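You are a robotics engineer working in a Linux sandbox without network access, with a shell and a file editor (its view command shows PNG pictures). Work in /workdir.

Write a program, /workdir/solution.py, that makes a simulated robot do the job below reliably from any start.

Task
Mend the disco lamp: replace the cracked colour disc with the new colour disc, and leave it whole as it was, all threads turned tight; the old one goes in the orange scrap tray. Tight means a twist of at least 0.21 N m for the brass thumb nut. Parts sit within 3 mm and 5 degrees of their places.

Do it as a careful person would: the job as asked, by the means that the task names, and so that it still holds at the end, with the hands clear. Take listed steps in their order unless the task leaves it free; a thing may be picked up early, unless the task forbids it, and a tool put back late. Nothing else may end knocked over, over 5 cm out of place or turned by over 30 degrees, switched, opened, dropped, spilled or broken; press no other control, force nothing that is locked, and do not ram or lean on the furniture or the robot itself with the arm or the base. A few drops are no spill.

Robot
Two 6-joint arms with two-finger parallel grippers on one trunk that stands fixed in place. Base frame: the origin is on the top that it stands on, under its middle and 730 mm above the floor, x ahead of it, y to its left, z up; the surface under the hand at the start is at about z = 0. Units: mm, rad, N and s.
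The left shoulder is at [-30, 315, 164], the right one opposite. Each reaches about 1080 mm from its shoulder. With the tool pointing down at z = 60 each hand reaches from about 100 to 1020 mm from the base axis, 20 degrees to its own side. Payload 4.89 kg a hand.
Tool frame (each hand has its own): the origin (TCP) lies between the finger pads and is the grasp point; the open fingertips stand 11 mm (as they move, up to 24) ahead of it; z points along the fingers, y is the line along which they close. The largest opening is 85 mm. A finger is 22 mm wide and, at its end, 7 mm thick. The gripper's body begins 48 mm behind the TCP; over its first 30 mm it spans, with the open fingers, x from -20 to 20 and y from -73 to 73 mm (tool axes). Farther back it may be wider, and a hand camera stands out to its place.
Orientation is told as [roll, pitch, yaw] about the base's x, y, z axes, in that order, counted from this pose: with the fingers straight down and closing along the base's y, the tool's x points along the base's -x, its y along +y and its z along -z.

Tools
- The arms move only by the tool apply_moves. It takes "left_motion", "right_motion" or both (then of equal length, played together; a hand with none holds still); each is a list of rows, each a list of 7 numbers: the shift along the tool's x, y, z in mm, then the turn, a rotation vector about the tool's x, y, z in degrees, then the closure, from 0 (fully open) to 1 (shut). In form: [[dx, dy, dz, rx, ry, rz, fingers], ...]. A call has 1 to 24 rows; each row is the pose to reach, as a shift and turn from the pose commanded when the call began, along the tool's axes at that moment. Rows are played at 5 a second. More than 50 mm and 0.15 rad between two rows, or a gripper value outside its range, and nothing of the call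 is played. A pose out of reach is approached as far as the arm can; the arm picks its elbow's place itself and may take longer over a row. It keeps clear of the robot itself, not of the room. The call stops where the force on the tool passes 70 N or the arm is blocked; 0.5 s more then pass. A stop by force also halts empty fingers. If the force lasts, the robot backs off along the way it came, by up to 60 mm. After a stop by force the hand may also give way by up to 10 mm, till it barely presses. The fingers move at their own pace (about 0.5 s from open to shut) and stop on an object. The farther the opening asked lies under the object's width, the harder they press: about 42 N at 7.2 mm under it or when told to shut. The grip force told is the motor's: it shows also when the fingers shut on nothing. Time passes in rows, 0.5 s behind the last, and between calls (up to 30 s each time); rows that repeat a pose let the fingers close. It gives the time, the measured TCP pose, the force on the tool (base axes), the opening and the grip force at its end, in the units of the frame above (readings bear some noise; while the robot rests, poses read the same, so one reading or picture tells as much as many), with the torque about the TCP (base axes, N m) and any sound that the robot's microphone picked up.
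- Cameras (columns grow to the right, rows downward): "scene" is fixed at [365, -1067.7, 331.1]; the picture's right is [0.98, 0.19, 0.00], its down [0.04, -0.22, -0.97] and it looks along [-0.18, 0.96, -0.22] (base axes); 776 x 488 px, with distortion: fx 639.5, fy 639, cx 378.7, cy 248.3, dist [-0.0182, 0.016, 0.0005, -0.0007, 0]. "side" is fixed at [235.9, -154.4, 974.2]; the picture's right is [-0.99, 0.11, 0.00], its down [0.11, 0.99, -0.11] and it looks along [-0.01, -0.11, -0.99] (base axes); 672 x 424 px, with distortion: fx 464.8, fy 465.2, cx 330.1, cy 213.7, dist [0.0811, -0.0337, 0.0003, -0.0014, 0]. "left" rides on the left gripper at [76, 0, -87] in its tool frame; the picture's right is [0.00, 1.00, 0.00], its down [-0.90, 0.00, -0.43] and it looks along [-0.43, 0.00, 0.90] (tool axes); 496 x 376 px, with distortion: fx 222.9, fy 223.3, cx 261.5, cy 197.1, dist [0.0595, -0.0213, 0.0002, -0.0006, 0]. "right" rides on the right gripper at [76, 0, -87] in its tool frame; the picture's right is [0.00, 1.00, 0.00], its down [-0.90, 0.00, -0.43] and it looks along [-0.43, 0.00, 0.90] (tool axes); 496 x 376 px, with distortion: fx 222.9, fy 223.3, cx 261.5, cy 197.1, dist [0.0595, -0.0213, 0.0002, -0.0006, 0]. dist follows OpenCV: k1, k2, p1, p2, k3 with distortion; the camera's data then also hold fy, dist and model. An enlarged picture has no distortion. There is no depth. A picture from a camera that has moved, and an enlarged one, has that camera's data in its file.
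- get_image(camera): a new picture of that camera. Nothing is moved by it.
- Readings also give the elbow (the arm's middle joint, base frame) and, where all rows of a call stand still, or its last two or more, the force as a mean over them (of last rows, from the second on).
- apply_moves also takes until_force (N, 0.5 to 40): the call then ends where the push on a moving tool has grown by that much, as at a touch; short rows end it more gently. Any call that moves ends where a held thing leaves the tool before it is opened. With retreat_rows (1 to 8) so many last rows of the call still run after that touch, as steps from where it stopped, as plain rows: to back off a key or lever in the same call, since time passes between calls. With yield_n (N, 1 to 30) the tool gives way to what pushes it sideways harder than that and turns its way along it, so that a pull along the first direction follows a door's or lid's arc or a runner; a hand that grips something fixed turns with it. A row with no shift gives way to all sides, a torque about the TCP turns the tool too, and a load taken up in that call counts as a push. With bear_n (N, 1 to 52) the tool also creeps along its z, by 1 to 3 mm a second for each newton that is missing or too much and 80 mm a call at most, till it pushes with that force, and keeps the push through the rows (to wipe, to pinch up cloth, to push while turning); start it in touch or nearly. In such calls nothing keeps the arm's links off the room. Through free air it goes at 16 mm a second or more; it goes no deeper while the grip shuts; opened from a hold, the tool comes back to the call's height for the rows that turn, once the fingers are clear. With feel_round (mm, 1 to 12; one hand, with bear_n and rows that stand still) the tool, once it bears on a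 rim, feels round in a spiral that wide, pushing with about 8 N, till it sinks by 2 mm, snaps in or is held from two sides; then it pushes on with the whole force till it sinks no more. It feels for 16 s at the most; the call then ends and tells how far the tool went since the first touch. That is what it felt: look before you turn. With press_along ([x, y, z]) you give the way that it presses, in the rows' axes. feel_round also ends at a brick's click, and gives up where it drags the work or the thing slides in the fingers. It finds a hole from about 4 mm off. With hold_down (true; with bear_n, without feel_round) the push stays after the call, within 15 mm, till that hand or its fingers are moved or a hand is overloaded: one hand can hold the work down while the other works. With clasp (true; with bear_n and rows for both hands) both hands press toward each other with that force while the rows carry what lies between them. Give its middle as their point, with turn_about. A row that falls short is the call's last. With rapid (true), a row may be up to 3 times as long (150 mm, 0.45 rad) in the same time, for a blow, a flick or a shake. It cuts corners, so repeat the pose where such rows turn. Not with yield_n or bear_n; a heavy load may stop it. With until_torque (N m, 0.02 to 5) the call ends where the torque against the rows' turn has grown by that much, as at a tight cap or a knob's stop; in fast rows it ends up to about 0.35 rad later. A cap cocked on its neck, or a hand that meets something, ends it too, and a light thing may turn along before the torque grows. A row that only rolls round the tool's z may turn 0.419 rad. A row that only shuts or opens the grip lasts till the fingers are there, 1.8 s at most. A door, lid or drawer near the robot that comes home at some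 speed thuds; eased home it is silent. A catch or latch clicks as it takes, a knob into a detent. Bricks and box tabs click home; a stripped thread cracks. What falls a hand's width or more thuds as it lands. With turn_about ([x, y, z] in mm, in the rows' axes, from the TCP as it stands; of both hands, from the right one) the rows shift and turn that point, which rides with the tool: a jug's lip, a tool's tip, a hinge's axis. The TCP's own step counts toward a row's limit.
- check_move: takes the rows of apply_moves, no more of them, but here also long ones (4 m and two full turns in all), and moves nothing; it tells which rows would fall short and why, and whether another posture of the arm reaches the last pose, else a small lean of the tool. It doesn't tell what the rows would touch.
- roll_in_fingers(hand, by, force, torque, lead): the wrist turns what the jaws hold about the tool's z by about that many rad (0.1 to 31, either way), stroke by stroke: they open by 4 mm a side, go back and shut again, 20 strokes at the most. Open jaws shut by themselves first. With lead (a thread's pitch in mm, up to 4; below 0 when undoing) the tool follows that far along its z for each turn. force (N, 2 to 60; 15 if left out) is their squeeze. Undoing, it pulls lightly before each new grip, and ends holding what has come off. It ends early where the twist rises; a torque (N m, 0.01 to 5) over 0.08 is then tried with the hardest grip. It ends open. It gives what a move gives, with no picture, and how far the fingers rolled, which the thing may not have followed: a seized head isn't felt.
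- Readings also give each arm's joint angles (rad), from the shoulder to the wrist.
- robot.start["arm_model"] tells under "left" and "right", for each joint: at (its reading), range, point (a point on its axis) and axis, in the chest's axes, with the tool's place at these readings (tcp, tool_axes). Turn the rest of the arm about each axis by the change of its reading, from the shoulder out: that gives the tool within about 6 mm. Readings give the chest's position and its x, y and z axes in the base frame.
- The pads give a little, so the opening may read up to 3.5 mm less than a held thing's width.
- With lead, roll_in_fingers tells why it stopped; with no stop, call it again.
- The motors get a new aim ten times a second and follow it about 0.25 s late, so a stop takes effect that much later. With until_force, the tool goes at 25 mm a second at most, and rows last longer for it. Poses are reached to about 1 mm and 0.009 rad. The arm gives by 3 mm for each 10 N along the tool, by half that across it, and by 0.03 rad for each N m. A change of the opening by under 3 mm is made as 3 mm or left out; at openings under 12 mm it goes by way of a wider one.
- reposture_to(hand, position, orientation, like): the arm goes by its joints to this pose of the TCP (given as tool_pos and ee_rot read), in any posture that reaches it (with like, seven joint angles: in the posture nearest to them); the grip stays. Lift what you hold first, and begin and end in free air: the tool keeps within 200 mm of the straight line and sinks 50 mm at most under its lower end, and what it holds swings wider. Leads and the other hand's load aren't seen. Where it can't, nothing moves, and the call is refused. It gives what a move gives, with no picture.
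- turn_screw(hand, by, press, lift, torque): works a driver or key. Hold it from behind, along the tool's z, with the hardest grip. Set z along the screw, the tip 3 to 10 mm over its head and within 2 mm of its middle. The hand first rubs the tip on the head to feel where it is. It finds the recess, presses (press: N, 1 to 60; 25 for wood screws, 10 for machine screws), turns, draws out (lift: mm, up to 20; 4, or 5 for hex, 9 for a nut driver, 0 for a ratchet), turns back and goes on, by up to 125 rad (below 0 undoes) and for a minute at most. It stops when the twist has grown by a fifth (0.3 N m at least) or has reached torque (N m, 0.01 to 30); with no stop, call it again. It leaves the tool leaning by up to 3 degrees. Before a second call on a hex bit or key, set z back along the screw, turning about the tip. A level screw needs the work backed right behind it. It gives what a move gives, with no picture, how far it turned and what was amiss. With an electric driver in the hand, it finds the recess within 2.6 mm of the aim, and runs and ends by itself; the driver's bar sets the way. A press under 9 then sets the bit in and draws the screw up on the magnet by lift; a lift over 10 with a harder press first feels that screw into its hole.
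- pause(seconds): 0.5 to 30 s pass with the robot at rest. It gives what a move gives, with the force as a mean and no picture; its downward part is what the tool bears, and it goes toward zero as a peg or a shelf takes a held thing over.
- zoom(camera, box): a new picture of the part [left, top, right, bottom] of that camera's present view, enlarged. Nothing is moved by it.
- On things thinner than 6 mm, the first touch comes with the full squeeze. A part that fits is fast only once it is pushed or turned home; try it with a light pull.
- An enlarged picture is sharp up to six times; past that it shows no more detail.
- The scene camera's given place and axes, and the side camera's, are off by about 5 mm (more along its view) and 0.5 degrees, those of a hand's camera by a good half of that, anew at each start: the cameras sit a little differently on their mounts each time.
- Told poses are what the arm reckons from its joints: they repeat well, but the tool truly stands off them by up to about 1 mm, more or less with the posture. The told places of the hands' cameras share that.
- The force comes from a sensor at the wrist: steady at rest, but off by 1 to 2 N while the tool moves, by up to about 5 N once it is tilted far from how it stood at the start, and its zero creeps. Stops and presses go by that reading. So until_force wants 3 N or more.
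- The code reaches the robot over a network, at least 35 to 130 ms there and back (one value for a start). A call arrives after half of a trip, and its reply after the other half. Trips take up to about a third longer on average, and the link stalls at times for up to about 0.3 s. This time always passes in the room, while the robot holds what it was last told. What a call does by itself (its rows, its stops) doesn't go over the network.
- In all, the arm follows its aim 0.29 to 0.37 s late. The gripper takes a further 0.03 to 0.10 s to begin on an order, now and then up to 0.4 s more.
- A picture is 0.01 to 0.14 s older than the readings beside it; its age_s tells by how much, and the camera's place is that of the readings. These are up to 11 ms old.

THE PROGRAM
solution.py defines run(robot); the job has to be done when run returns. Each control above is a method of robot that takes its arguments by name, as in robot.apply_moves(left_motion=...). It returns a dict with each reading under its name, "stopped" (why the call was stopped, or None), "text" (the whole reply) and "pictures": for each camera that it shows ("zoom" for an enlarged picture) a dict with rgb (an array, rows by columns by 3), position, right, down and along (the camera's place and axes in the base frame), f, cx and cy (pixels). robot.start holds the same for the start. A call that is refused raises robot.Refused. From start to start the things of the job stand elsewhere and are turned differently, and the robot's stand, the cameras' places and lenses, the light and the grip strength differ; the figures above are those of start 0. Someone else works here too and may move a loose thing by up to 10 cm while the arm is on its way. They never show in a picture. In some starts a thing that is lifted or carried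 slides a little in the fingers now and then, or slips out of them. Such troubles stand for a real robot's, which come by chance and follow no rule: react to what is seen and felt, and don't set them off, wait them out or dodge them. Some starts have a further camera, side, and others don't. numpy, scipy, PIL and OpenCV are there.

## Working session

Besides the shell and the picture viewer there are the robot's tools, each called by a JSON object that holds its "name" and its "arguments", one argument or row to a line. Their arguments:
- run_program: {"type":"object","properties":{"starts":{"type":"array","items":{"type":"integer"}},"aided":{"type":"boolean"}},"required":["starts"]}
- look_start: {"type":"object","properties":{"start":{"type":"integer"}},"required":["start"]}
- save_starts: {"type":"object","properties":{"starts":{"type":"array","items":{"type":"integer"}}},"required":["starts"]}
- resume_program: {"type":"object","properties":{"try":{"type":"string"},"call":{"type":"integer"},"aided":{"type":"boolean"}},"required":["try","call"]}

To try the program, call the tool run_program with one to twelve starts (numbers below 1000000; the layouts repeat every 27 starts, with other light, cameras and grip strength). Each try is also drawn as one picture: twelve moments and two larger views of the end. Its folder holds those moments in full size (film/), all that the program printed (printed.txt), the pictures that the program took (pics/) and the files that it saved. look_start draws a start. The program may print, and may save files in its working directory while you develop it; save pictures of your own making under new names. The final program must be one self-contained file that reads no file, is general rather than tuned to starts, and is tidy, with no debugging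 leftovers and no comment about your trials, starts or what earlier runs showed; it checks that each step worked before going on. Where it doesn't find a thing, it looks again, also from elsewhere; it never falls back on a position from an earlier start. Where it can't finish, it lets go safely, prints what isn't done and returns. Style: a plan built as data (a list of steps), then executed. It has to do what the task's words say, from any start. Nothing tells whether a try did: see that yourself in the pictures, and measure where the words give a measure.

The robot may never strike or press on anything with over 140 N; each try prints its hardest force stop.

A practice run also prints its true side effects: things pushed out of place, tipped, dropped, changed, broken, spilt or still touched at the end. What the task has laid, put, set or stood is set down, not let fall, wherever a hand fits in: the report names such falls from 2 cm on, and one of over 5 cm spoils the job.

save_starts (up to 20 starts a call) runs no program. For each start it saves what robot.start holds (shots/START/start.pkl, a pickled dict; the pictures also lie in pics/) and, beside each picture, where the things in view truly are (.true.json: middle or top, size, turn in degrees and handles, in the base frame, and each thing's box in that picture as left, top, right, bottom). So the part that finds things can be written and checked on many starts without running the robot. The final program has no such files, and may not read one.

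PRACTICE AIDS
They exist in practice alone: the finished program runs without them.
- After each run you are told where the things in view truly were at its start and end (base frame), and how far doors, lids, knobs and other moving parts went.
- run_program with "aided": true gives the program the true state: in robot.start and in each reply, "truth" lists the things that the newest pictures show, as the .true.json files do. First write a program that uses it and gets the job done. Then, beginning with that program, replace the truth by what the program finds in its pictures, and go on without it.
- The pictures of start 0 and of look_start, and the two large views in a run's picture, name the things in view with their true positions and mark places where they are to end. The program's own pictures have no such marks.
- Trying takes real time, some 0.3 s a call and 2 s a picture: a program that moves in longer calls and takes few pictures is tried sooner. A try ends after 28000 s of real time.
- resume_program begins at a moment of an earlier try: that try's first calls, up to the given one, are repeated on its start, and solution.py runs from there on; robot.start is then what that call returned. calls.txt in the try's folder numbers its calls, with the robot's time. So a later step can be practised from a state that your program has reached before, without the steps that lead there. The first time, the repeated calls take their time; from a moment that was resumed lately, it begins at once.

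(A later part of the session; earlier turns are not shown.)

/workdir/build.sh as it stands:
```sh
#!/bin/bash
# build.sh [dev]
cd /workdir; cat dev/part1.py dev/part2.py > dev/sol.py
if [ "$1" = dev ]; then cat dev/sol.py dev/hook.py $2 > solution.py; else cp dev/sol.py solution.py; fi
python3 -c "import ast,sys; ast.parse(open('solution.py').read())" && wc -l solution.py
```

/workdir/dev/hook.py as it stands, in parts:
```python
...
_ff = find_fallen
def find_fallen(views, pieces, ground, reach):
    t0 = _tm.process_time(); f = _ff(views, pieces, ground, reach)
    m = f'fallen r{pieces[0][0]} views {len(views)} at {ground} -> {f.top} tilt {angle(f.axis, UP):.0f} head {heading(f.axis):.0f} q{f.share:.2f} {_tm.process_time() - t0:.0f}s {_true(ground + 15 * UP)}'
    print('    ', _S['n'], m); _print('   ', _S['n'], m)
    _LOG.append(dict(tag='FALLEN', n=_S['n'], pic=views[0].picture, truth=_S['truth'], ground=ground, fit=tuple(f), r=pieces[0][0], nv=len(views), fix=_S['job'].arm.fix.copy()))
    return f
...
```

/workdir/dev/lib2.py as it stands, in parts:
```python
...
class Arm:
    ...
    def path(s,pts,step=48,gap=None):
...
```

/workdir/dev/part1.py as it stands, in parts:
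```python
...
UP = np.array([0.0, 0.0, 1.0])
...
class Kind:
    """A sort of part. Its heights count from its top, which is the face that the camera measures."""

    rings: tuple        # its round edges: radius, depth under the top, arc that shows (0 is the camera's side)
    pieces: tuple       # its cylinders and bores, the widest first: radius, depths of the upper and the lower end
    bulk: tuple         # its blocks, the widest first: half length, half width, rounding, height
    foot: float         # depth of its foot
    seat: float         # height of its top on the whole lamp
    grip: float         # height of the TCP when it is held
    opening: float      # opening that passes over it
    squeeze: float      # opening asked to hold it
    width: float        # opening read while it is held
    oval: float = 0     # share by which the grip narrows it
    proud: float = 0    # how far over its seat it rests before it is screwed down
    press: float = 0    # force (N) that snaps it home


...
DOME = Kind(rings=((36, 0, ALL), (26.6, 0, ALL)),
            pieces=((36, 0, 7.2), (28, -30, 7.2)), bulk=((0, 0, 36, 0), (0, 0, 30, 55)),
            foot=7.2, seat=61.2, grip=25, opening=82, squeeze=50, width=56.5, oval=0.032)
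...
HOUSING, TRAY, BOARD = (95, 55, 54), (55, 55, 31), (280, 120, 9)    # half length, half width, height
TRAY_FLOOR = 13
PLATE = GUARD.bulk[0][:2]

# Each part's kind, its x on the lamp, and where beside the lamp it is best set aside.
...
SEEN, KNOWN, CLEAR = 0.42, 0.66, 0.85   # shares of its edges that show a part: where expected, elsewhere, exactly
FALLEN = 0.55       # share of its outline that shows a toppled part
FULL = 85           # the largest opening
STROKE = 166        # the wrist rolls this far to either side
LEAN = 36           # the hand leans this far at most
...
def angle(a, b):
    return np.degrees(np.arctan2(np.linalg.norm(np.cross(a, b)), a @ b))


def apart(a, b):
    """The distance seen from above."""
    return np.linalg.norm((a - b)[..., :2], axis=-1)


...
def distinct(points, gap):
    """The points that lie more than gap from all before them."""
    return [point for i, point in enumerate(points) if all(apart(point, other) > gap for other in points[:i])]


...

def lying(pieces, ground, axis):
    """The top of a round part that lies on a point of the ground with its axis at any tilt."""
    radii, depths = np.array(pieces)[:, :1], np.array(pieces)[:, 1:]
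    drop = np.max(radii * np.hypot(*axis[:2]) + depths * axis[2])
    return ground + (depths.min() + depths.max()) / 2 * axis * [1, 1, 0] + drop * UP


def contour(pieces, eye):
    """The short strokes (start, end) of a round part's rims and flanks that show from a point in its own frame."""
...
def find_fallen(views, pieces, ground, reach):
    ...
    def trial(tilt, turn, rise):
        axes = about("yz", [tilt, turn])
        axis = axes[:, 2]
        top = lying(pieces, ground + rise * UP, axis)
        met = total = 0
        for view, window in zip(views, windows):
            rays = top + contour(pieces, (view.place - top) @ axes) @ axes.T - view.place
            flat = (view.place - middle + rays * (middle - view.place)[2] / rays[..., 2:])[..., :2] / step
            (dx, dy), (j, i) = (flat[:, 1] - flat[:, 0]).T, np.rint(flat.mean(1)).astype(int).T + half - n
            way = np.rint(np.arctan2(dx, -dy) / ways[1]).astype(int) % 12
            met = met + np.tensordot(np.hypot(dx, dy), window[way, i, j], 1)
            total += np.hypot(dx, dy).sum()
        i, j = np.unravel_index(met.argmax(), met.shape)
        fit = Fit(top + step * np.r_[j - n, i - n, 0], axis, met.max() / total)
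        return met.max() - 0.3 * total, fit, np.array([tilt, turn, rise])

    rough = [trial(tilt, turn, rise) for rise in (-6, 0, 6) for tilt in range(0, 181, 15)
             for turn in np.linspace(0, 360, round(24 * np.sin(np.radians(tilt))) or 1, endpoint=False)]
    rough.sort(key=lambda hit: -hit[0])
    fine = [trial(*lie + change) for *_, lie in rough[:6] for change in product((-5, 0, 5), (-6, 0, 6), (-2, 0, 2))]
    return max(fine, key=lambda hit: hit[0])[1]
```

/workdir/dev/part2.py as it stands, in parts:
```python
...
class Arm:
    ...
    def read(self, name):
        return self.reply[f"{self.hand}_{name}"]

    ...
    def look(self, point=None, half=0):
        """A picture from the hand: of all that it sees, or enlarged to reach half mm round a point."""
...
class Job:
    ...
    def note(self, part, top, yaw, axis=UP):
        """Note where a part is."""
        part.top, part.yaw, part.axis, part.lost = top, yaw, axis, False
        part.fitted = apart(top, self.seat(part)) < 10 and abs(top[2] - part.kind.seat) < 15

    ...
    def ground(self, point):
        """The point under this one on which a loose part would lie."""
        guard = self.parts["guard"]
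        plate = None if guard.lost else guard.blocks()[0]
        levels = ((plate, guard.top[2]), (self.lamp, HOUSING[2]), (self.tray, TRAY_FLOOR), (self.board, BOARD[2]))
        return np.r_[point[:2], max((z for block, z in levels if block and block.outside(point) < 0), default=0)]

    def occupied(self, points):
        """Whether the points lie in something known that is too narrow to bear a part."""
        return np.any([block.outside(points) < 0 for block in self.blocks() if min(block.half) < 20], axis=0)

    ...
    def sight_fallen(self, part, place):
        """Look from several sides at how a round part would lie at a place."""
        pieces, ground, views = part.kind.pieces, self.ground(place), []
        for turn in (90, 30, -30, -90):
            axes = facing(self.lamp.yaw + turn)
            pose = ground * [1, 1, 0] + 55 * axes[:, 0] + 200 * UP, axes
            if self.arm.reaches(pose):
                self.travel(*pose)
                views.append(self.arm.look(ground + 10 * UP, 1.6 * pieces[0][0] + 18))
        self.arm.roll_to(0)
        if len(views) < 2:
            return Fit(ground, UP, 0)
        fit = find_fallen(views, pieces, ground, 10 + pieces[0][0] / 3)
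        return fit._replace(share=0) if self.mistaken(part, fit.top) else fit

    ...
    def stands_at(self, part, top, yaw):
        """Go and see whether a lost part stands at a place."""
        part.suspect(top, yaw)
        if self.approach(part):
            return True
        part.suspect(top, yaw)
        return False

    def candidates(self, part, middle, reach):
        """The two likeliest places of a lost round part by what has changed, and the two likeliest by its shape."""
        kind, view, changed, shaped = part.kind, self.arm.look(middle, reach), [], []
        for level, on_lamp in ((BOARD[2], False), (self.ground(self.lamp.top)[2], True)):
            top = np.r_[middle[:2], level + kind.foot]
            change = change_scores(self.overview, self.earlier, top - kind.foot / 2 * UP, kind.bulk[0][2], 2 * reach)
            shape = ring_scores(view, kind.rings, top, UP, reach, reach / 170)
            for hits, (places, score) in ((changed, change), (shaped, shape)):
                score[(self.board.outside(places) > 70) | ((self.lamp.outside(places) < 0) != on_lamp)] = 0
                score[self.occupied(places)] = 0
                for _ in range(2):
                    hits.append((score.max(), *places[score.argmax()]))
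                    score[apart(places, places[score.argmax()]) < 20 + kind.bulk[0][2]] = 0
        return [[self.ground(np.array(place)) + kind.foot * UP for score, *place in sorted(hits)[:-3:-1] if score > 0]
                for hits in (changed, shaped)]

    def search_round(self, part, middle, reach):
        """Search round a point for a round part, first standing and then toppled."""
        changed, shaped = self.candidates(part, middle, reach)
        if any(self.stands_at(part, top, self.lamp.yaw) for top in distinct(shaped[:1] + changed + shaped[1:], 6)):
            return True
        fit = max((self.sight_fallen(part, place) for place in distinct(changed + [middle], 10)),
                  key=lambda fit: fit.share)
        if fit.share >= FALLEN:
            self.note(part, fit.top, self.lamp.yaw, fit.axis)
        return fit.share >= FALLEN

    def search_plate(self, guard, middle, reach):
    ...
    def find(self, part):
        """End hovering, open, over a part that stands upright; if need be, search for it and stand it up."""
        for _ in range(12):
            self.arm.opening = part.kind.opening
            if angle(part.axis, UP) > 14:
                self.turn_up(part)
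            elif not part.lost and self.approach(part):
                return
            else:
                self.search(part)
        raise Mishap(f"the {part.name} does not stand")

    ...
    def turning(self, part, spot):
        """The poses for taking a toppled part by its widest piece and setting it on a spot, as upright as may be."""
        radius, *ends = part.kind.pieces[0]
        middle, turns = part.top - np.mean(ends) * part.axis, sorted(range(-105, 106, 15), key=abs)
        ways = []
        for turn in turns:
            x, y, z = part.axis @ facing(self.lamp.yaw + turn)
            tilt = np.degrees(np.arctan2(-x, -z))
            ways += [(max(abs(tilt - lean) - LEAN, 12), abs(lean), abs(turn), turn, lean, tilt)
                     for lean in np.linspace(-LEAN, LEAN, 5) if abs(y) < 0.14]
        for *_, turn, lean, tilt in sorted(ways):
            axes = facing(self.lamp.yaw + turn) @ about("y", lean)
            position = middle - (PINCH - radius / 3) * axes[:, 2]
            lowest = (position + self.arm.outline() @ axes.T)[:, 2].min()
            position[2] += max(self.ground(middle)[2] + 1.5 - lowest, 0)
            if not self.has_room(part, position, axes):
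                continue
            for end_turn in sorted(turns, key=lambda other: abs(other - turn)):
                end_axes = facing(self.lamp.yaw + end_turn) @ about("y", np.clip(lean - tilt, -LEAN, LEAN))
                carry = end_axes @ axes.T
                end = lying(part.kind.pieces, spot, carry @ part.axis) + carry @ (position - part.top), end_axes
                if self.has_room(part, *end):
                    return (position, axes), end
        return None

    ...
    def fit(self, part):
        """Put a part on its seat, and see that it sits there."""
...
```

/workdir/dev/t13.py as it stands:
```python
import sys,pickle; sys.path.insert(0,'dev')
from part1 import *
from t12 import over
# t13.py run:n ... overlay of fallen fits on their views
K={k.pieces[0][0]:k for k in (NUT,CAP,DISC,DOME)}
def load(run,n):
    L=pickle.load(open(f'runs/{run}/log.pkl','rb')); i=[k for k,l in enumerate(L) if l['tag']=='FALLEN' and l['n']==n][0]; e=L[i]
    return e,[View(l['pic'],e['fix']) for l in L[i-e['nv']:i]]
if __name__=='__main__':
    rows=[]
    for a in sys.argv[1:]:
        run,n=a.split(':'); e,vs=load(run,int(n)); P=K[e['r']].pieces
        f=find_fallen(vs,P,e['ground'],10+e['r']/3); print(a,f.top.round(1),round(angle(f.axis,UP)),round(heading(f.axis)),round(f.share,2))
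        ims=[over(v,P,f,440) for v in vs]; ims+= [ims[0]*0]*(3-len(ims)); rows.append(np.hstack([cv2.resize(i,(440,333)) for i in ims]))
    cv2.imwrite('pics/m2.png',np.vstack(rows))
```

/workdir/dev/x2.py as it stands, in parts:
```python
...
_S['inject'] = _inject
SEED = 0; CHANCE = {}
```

View /workdir/pics/m2.png

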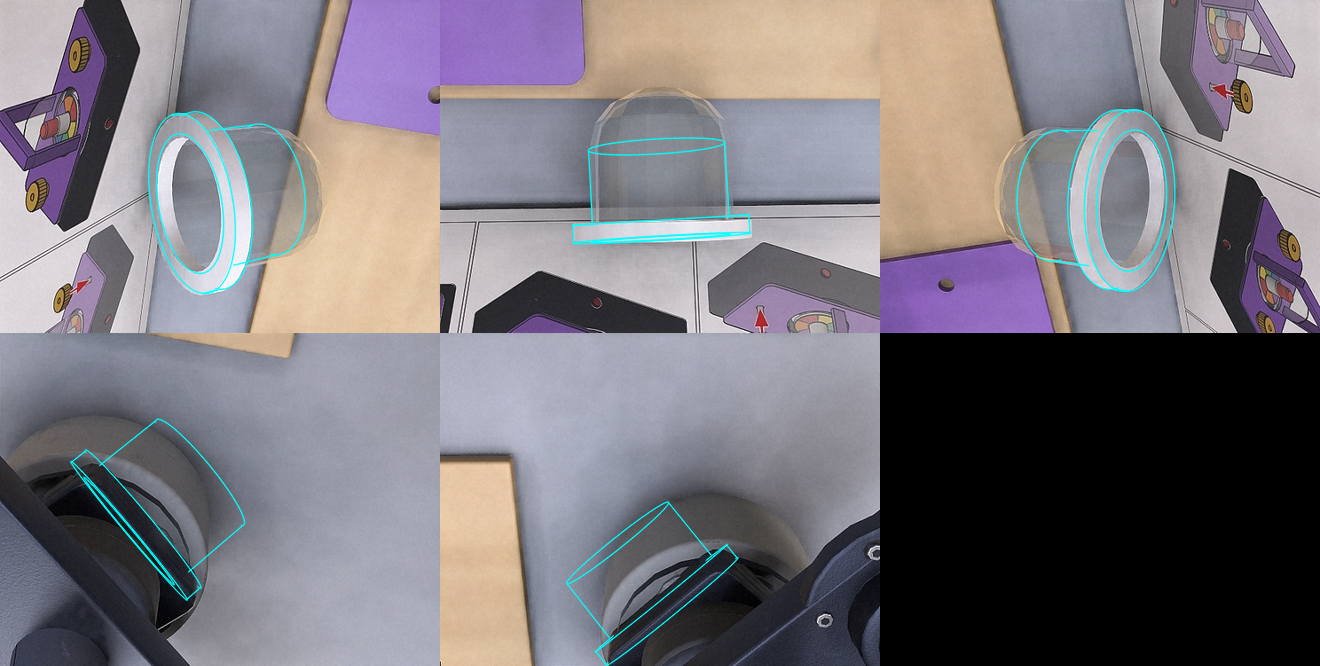

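```bash
cd /workdir && python3 - <<'E'
import sys; sys.path.insert(0,'dev'); from ed import *
p = open('dev/part1.py').read()
p = sub(p, '''    oval: float = 0     # share''', '''    hood: tuple = ()    # its clear cylinders, which bear it but do not show
    oval: float = 0     # share''')
p = sub(p, 'pieces=((36, 0, 7.2), (28, -30, 7.2)), bulk=((0, 0, 36, 0), (0, 0, 30, 55)),', 'pieces=((36, 0, 7.2), (26.6, 0, 7.2)), hood=((28, -30, 0), (15, -52, 0)),\n            bulk=((0, 0, 36, 0), (0, 0, 30, 55)),')
p = sub(p, '''def lying(pieces, ground, axis):
    """The top of a round part that lies on a point of the ground with its axis at any tilt."""
    radii, depths = np.array(pieces)[:, :1], np.array(pieces)[:, 1:]
    drop = np.max(radii * np.hypot(*axis[:2]) + depths * axis[2])
    return ground + (depths.min() + depths.max()) / 2 * axis * [1, 1, 0] + drop * UP
''', '''def lying(kind, ground, axis):
    """The top of a round part that lies on a point of the ground with its axis at any tilt."""
    drop = max(radius * np.hypot(*axis[:2]) + depth * axis[2]
               for radius, *ends in kind.pieces + kind.hood for depth in ends)
    return ground + kind.foot / 2 * axis * [1, 1, 0] + drop * UP
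''')
p = sub(p, '''def find_fallen(views, pieces, ground, reach):
    """How a round part lies, at whatever tilt, within reach of a point on the ground."""
    size, step = pieces[0][0], 0.35 + pieces[0][0] / 60
    middle = ground + 0.8 * size * UP
''', '''def find_fallen(views, kind, ground):
    """How a round part lies, at whatever tilt, near a point on the ground."""
    size = kind.pieces[0][0]
    middle, reach, step = ground + 0.8 * size * UP, 8 + 0.6 * size, 0.35 + size / 60
''')
p = sub(p, 'top = lying(pieces, ground + rise * UP, axis)', 'top = lying(kind, ground + rise * UP, axis)')
p = sub(p, 'rays = top + contour(pieces, ', 'rays = top + contour(kind.pieces, ')
p = sub(p, 'for rise in (-6, 0, 6) for tilt', 'for rise in (0, 6) for tilt')
p = sub(p, '''FALLEN = 0.55       # share of its outline that shows a toppled part
''', '''FALLEN = 0.55       # share of its outline that shows a toppled part
TOPPLED = 14        # tilt from which a part has to be stood up
''')
open('dev/part1.py', 'w').write(p)
s = open('dev/part2.py').read()
s = sub(s, 'pieces, ground, views = part.kind.pieces, self.ground(place), []', 'ground, views = self.ground(place), []')
s = sub(s, 'self.arm.look(ground + 10 * UP, 1.6 * pieces[0][0] + 18)', 'self.arm.look(ground + 10 * UP, 1.8 * part.kind.pieces[0][0] + 16)')
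s = sub(s, 'fit = find_fallen(views, pieces, ground, 10 + pieces[0][0] / 3)', 'fit = find_fallen(views, part.kind, ground)')
s = sub(s, 'lying(part.kind.pieces, spot,', 'lying(part.kind, spot,')
s = sub(s, 'if angle(part.axis, UP) > 14:', 'if angle(part.axis, UP) > TOPPLED:')
s = sub(s, '''                score[self.occupied(places)] = 0
''', '''                score[self.occupied(places) | (apart(places, 0) < TRUNK)] = 0
''')
s = sub(s, '''        fit = max((self.sight_fallen(part, place) for place in distinct(changed + [middle], 10)),
                  key=lambda fit: fit.share)
        if fit.share >= FALLEN:
            self.note(part, fit.top, self.lamp.yaw, fit.axis)
        return fit.share >= FALLEN
''', '''        fits = [self.sight_fallen(part, place) for place in distinct(changed + [middle], 10)]
        for top, axis, share in sorted(fits, key=lambda fit: -fit.share):
            if share >= FALLEN and angle(axis, UP) > TOPPLED:
                self.note(part, top, self.lamp.yaw, axis)
                return True
            if share >= FALLEN and self.stands_at(part, top, self.lamp.yaw):
                return True
        return False
''')
open('dev/part2.py', 'w').write(s)
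p = open('dev/part1.py').read()
p = sub(p, 'TRAY_FLOOR = 13\n', 'TRAY_FLOOR = 13\nTRUNK = 130         # nothing is searched for this near to the robot\'s axis\n')
open('dev/part1.py', 'w').write(p)
h = open('dev/hook.py').read()
h = sub(h, '''def find_fallen(views, pieces, ground, reach):
    t0 = _tm.process_time(); f = _ff(views, pieces, ground, reach)''', '''def find_fallen(views, kind, ground):
    t0 = _tm.process_time(); f = _ff(views, kind, ground); pieces = kind.pieces''')
open('dev/hook.py', 'w').write(h)
t = open('dev/t13.py').read()
t = t.replace("find_fallen(vs,P,e['ground'],10+e['r']/3)", "find_fallen(vs,K[e['r']],e['ground'])").replace("(3-len(ims))","(4-len(ims))").replace("440,333","360,273")
open('dev/t13.py','w').write(t)
E
python3 dev/t13.py 018_start29:408 018_start29:418 018_start29:582 018_start29:513 018_start29:398 018_start29:535 018_start29:98 018_start29:155 018_start29:213 018_start37:499 018_start37:627 018_start28:397 018_start36:448; ./build.sh dev dev/x2.py;  awk 'length>120' dev/part1.py dev/part2.py
```

```text
018_start29:408 [386.6 -88.2  45.2] 120 -131 0.65
018_start29:418 [385.9 -87.6  45.2] 120 -131 0.65
018_start29:582 [386.  -87.6  45.2] 120 -131 0.65
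018_start29:513 [  1.3 -21.4  38.3] 70 94 0.66
018_start29:398 [ 263.  -262.2   61.2] 0 0 0.74
018_start29:535 [ 268.  -332.2   87.9] 95 45 0.55
018_start29:98 [ 373.3 -315.2    9. ] 180 -6 0.64
018_start29:155 [ 487.8 -311.7   22.5] 90 -45 0.64
018_start29:213 [ 465.2 -345.6   27.4] 45 -42 0.73
018_start37:499 [499.8 357.7   0. ] 180 0 0.68
018_start37:627 [352.5 229.8  22.5] 90 -90 0.65
018_start28:397 [182.6 -97.1  11.3] 170 -66 0.54
018_start36:448 [ 379.  -451.6   31.5] 90 51 0.54
1304 solution.py
```

```bash
cd /workdir && sed -i 's/^FALLEN = 0.55 /FALLEN = 0.58 /' dev/part1.py && sed -i 's/^SEED = 0; CHANCE = {}/SEED = 1; CHANCE = {"right nut": 0.25, "left nut": 0.25}/' dev/x2.py && sed -i "s/left=5)/left=4)/" dev/x2.py && ./build.sh dev dev/x2.py && grep -h "rings36" runs/018_start29/trace.txt | sed -n 1,30p | cut -c1-170
```

```text
1304 solution.py
     364 rings36x1 [ 261.39 -261.23   61.2 ] d [-0.31  0.1   0.  ] ax [0. 0.] q0.87 [true cracked colour disc [261.0, -261.0] z[62.0, 80.0] tilt 0]
     382 rings36x1 [ 153.6  -142.09   16.2 ] d [-5.99 -1.79  0.  ] ax [0. 0.] q0.14 [true new colour disc [156.0, -139.0] z[9.0, 27.0] tilt 0]
     382 rings36x95 [ 153.84 -132.63   -1.  ] d [ -5.74   7.68 -17.2 ] ax [0.2 4.6] q0.19 
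     385 rings36x1 [377.23 -96.66   7.2 ] d [-9.77  1.94  0.  ] ax [0. 0.] q0.23 [true prism dome [371.0, -105.0] z[-18.0, 87.0] tilt 119]
     385 rings36x95 [378.4  -94.87  -3.65] d [ -8.6    3.73 -10.85] ax [-14.   -8.8] q0.28 
     388 rings36x1 [383.44 -98.69   7.2 ] d [ 2.38 -3.39  0.  ] ax [0. 0.] q0.21 [true prism dome [371.0, -105.0] z[-18.0, 87.0] tilt 119]
     388 rings36x95 [381.77 -95.55  -1.71] d [ 0.71 -0.24 -8.91] ax [ 4.6 -6.3] q0.29 
     434 rings36x1 [ 501.64 -529.4     7.2 ] d [ -0.05 -11.07   0.  ] ax [0. 0.] q0.06 [true orange scrap tray [406.0, -414.0] z[9.0, 31.0] tilt 0]
     434 rings36x95 [ 505.96 -528.21    2.26] d [ 4.26 -9.88 -4.94] ax [5.8 8.7] q0.14 
     437 rings36x1 [ 192.44 -234.     61.2 ] d [ 0.16 -0.03  0.  ] ax [0. 0.] q0.19 [true cracked colour disc [261.0, -261.0] z[62.0, 80.0] tilt 0]
     437 rings36x95 [ 197.88 -244.69   68.79] d [  5.6  -10.72   7.59] ax [ 9.2 -6. ] q0.27 
     440 rings36x1 [ 449.03 -506.96    7.2 ] d [ 3.33 11.36  0.  ] ax [0. 0.] q0.09 [true orange scrap tray [406.0, -414.0] z[9.0, 31.0] tilt 0]
     440 rings36x95 [ 447.38 -509.79    1.1 ] d [ 1.68  8.53 -6.1 ] ax [-2.   3.8] q0.15 
     482 rings36x1 [ 288.97 -328.55   61.2 ] d [-3.08 -2.34  0.  ] ax [0. 0.] q0.19 [true cracked colour disc [261.0, -261.0] z[62.0, 80.0] tilt 0]
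     482 rings36x95 [ 288.82 -328.68   61.53] d [-3.22 -2.47  0.33] ax [-0.7  3.2] q0.27 
     495 rings36x1 [ 191.94 -231.78   61.2 ] d [-7.87  5.95  0.  ] ax [0. 0.] q0.14 [true cracked colour disc [261.0, -261.0] z[62.0, 80.0] tilt 0]
     495 rings36x95 [ 188.43 -246.85   72.5 ] d [-11.38  -9.11  11.3 ] ax [-4.8  8.5] q0.28 
     546 rings36x1 [382.85 -99.25   7.2 ] d [ 1.8  -3.94  0.  ] ax [0. 0.] q0.17 [true prism dome [371.0, -105.0] z[-18.0, 87.0] tilt 119]
     546 rings36x95 [378.76 -96.42   3.94] d [-2.3  -1.12 -3.26] ax [-7.7 -1.9] q0.27 
     549 rings36x1 [379.37 -96.28   7.2 ] d [-9.63  2.32  0.  ] ax [0. 0.] q0.19 [true prism dome [371.0, -105.0] z[-18.0, 87.0] tilt 119]
     549 rings36x95 [378.7  -95.73  -1.32] d [-10.3    2.87  -8.52] ax [ -3.6 -14.2] q0.29 
     552 rings36x1 [ 155.19 -143.37   16.2 ] d [-4.4  -3.95  0.  ] ax [0. 0.] q0.15 [true new colour disc [156.0, -139.0] z[9.0, 27.0] tilt 0]
     552 rings36x95 [ 154.76 -130.66   -5.87] d [ -4.82   8.76 -22.07] ax [3.4 2.6] q0.17 
     598 rings36x1 [ 481.52 -514.53    7.2 ] d [-10.18  11.79   0.  ] ax [0. 0.] q0.08 [true orange scrap tray [406.0, -414.0] z[9.0, 31.0] tilt 0]
     598 rings36x95 [ 500.12 -531.65    5.97] d [ 8.43 -5.33 -1.23] ax [ 6.7 10.1] q0.14 
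     611 rings36x1 [ 452.25 -490.64    7.2 ] d [ -7.44 -10.31   0.  ] ax [0. 0.] q0.17 [true orange scrap tray [406.0, -414.0] z[9.0, 31.0] tilt 0]
     611 rings36x95 [ 453.12 -489.45    3.27] d [-6.58 -9.13 -3.93] ax [ 2.7 -6.9] q0.20 
     654 rings36x1 [ 287.83 -329.28   61.2 ] d [-4.22 -6.84  0.  ] ax [0. 0.] q0.25 [true cracked colour disc [261.0, -261.0] z[62.0, 80.0] tilt 0]
     654 rings36x95 [ 287.85 -330.96   73.75] d [-4.19 -8.52 12.55] ax [-2.6  9.6] q0.25 
     667 rings36x1 [ 199.14 -239.16   61.2 ] d [-0.67 -1.43  0.  ] ax [0. 0.] q0.20 [true cracked colour disc [261.0, -261.0] z[62.0, 80.0] tilt 0]
```

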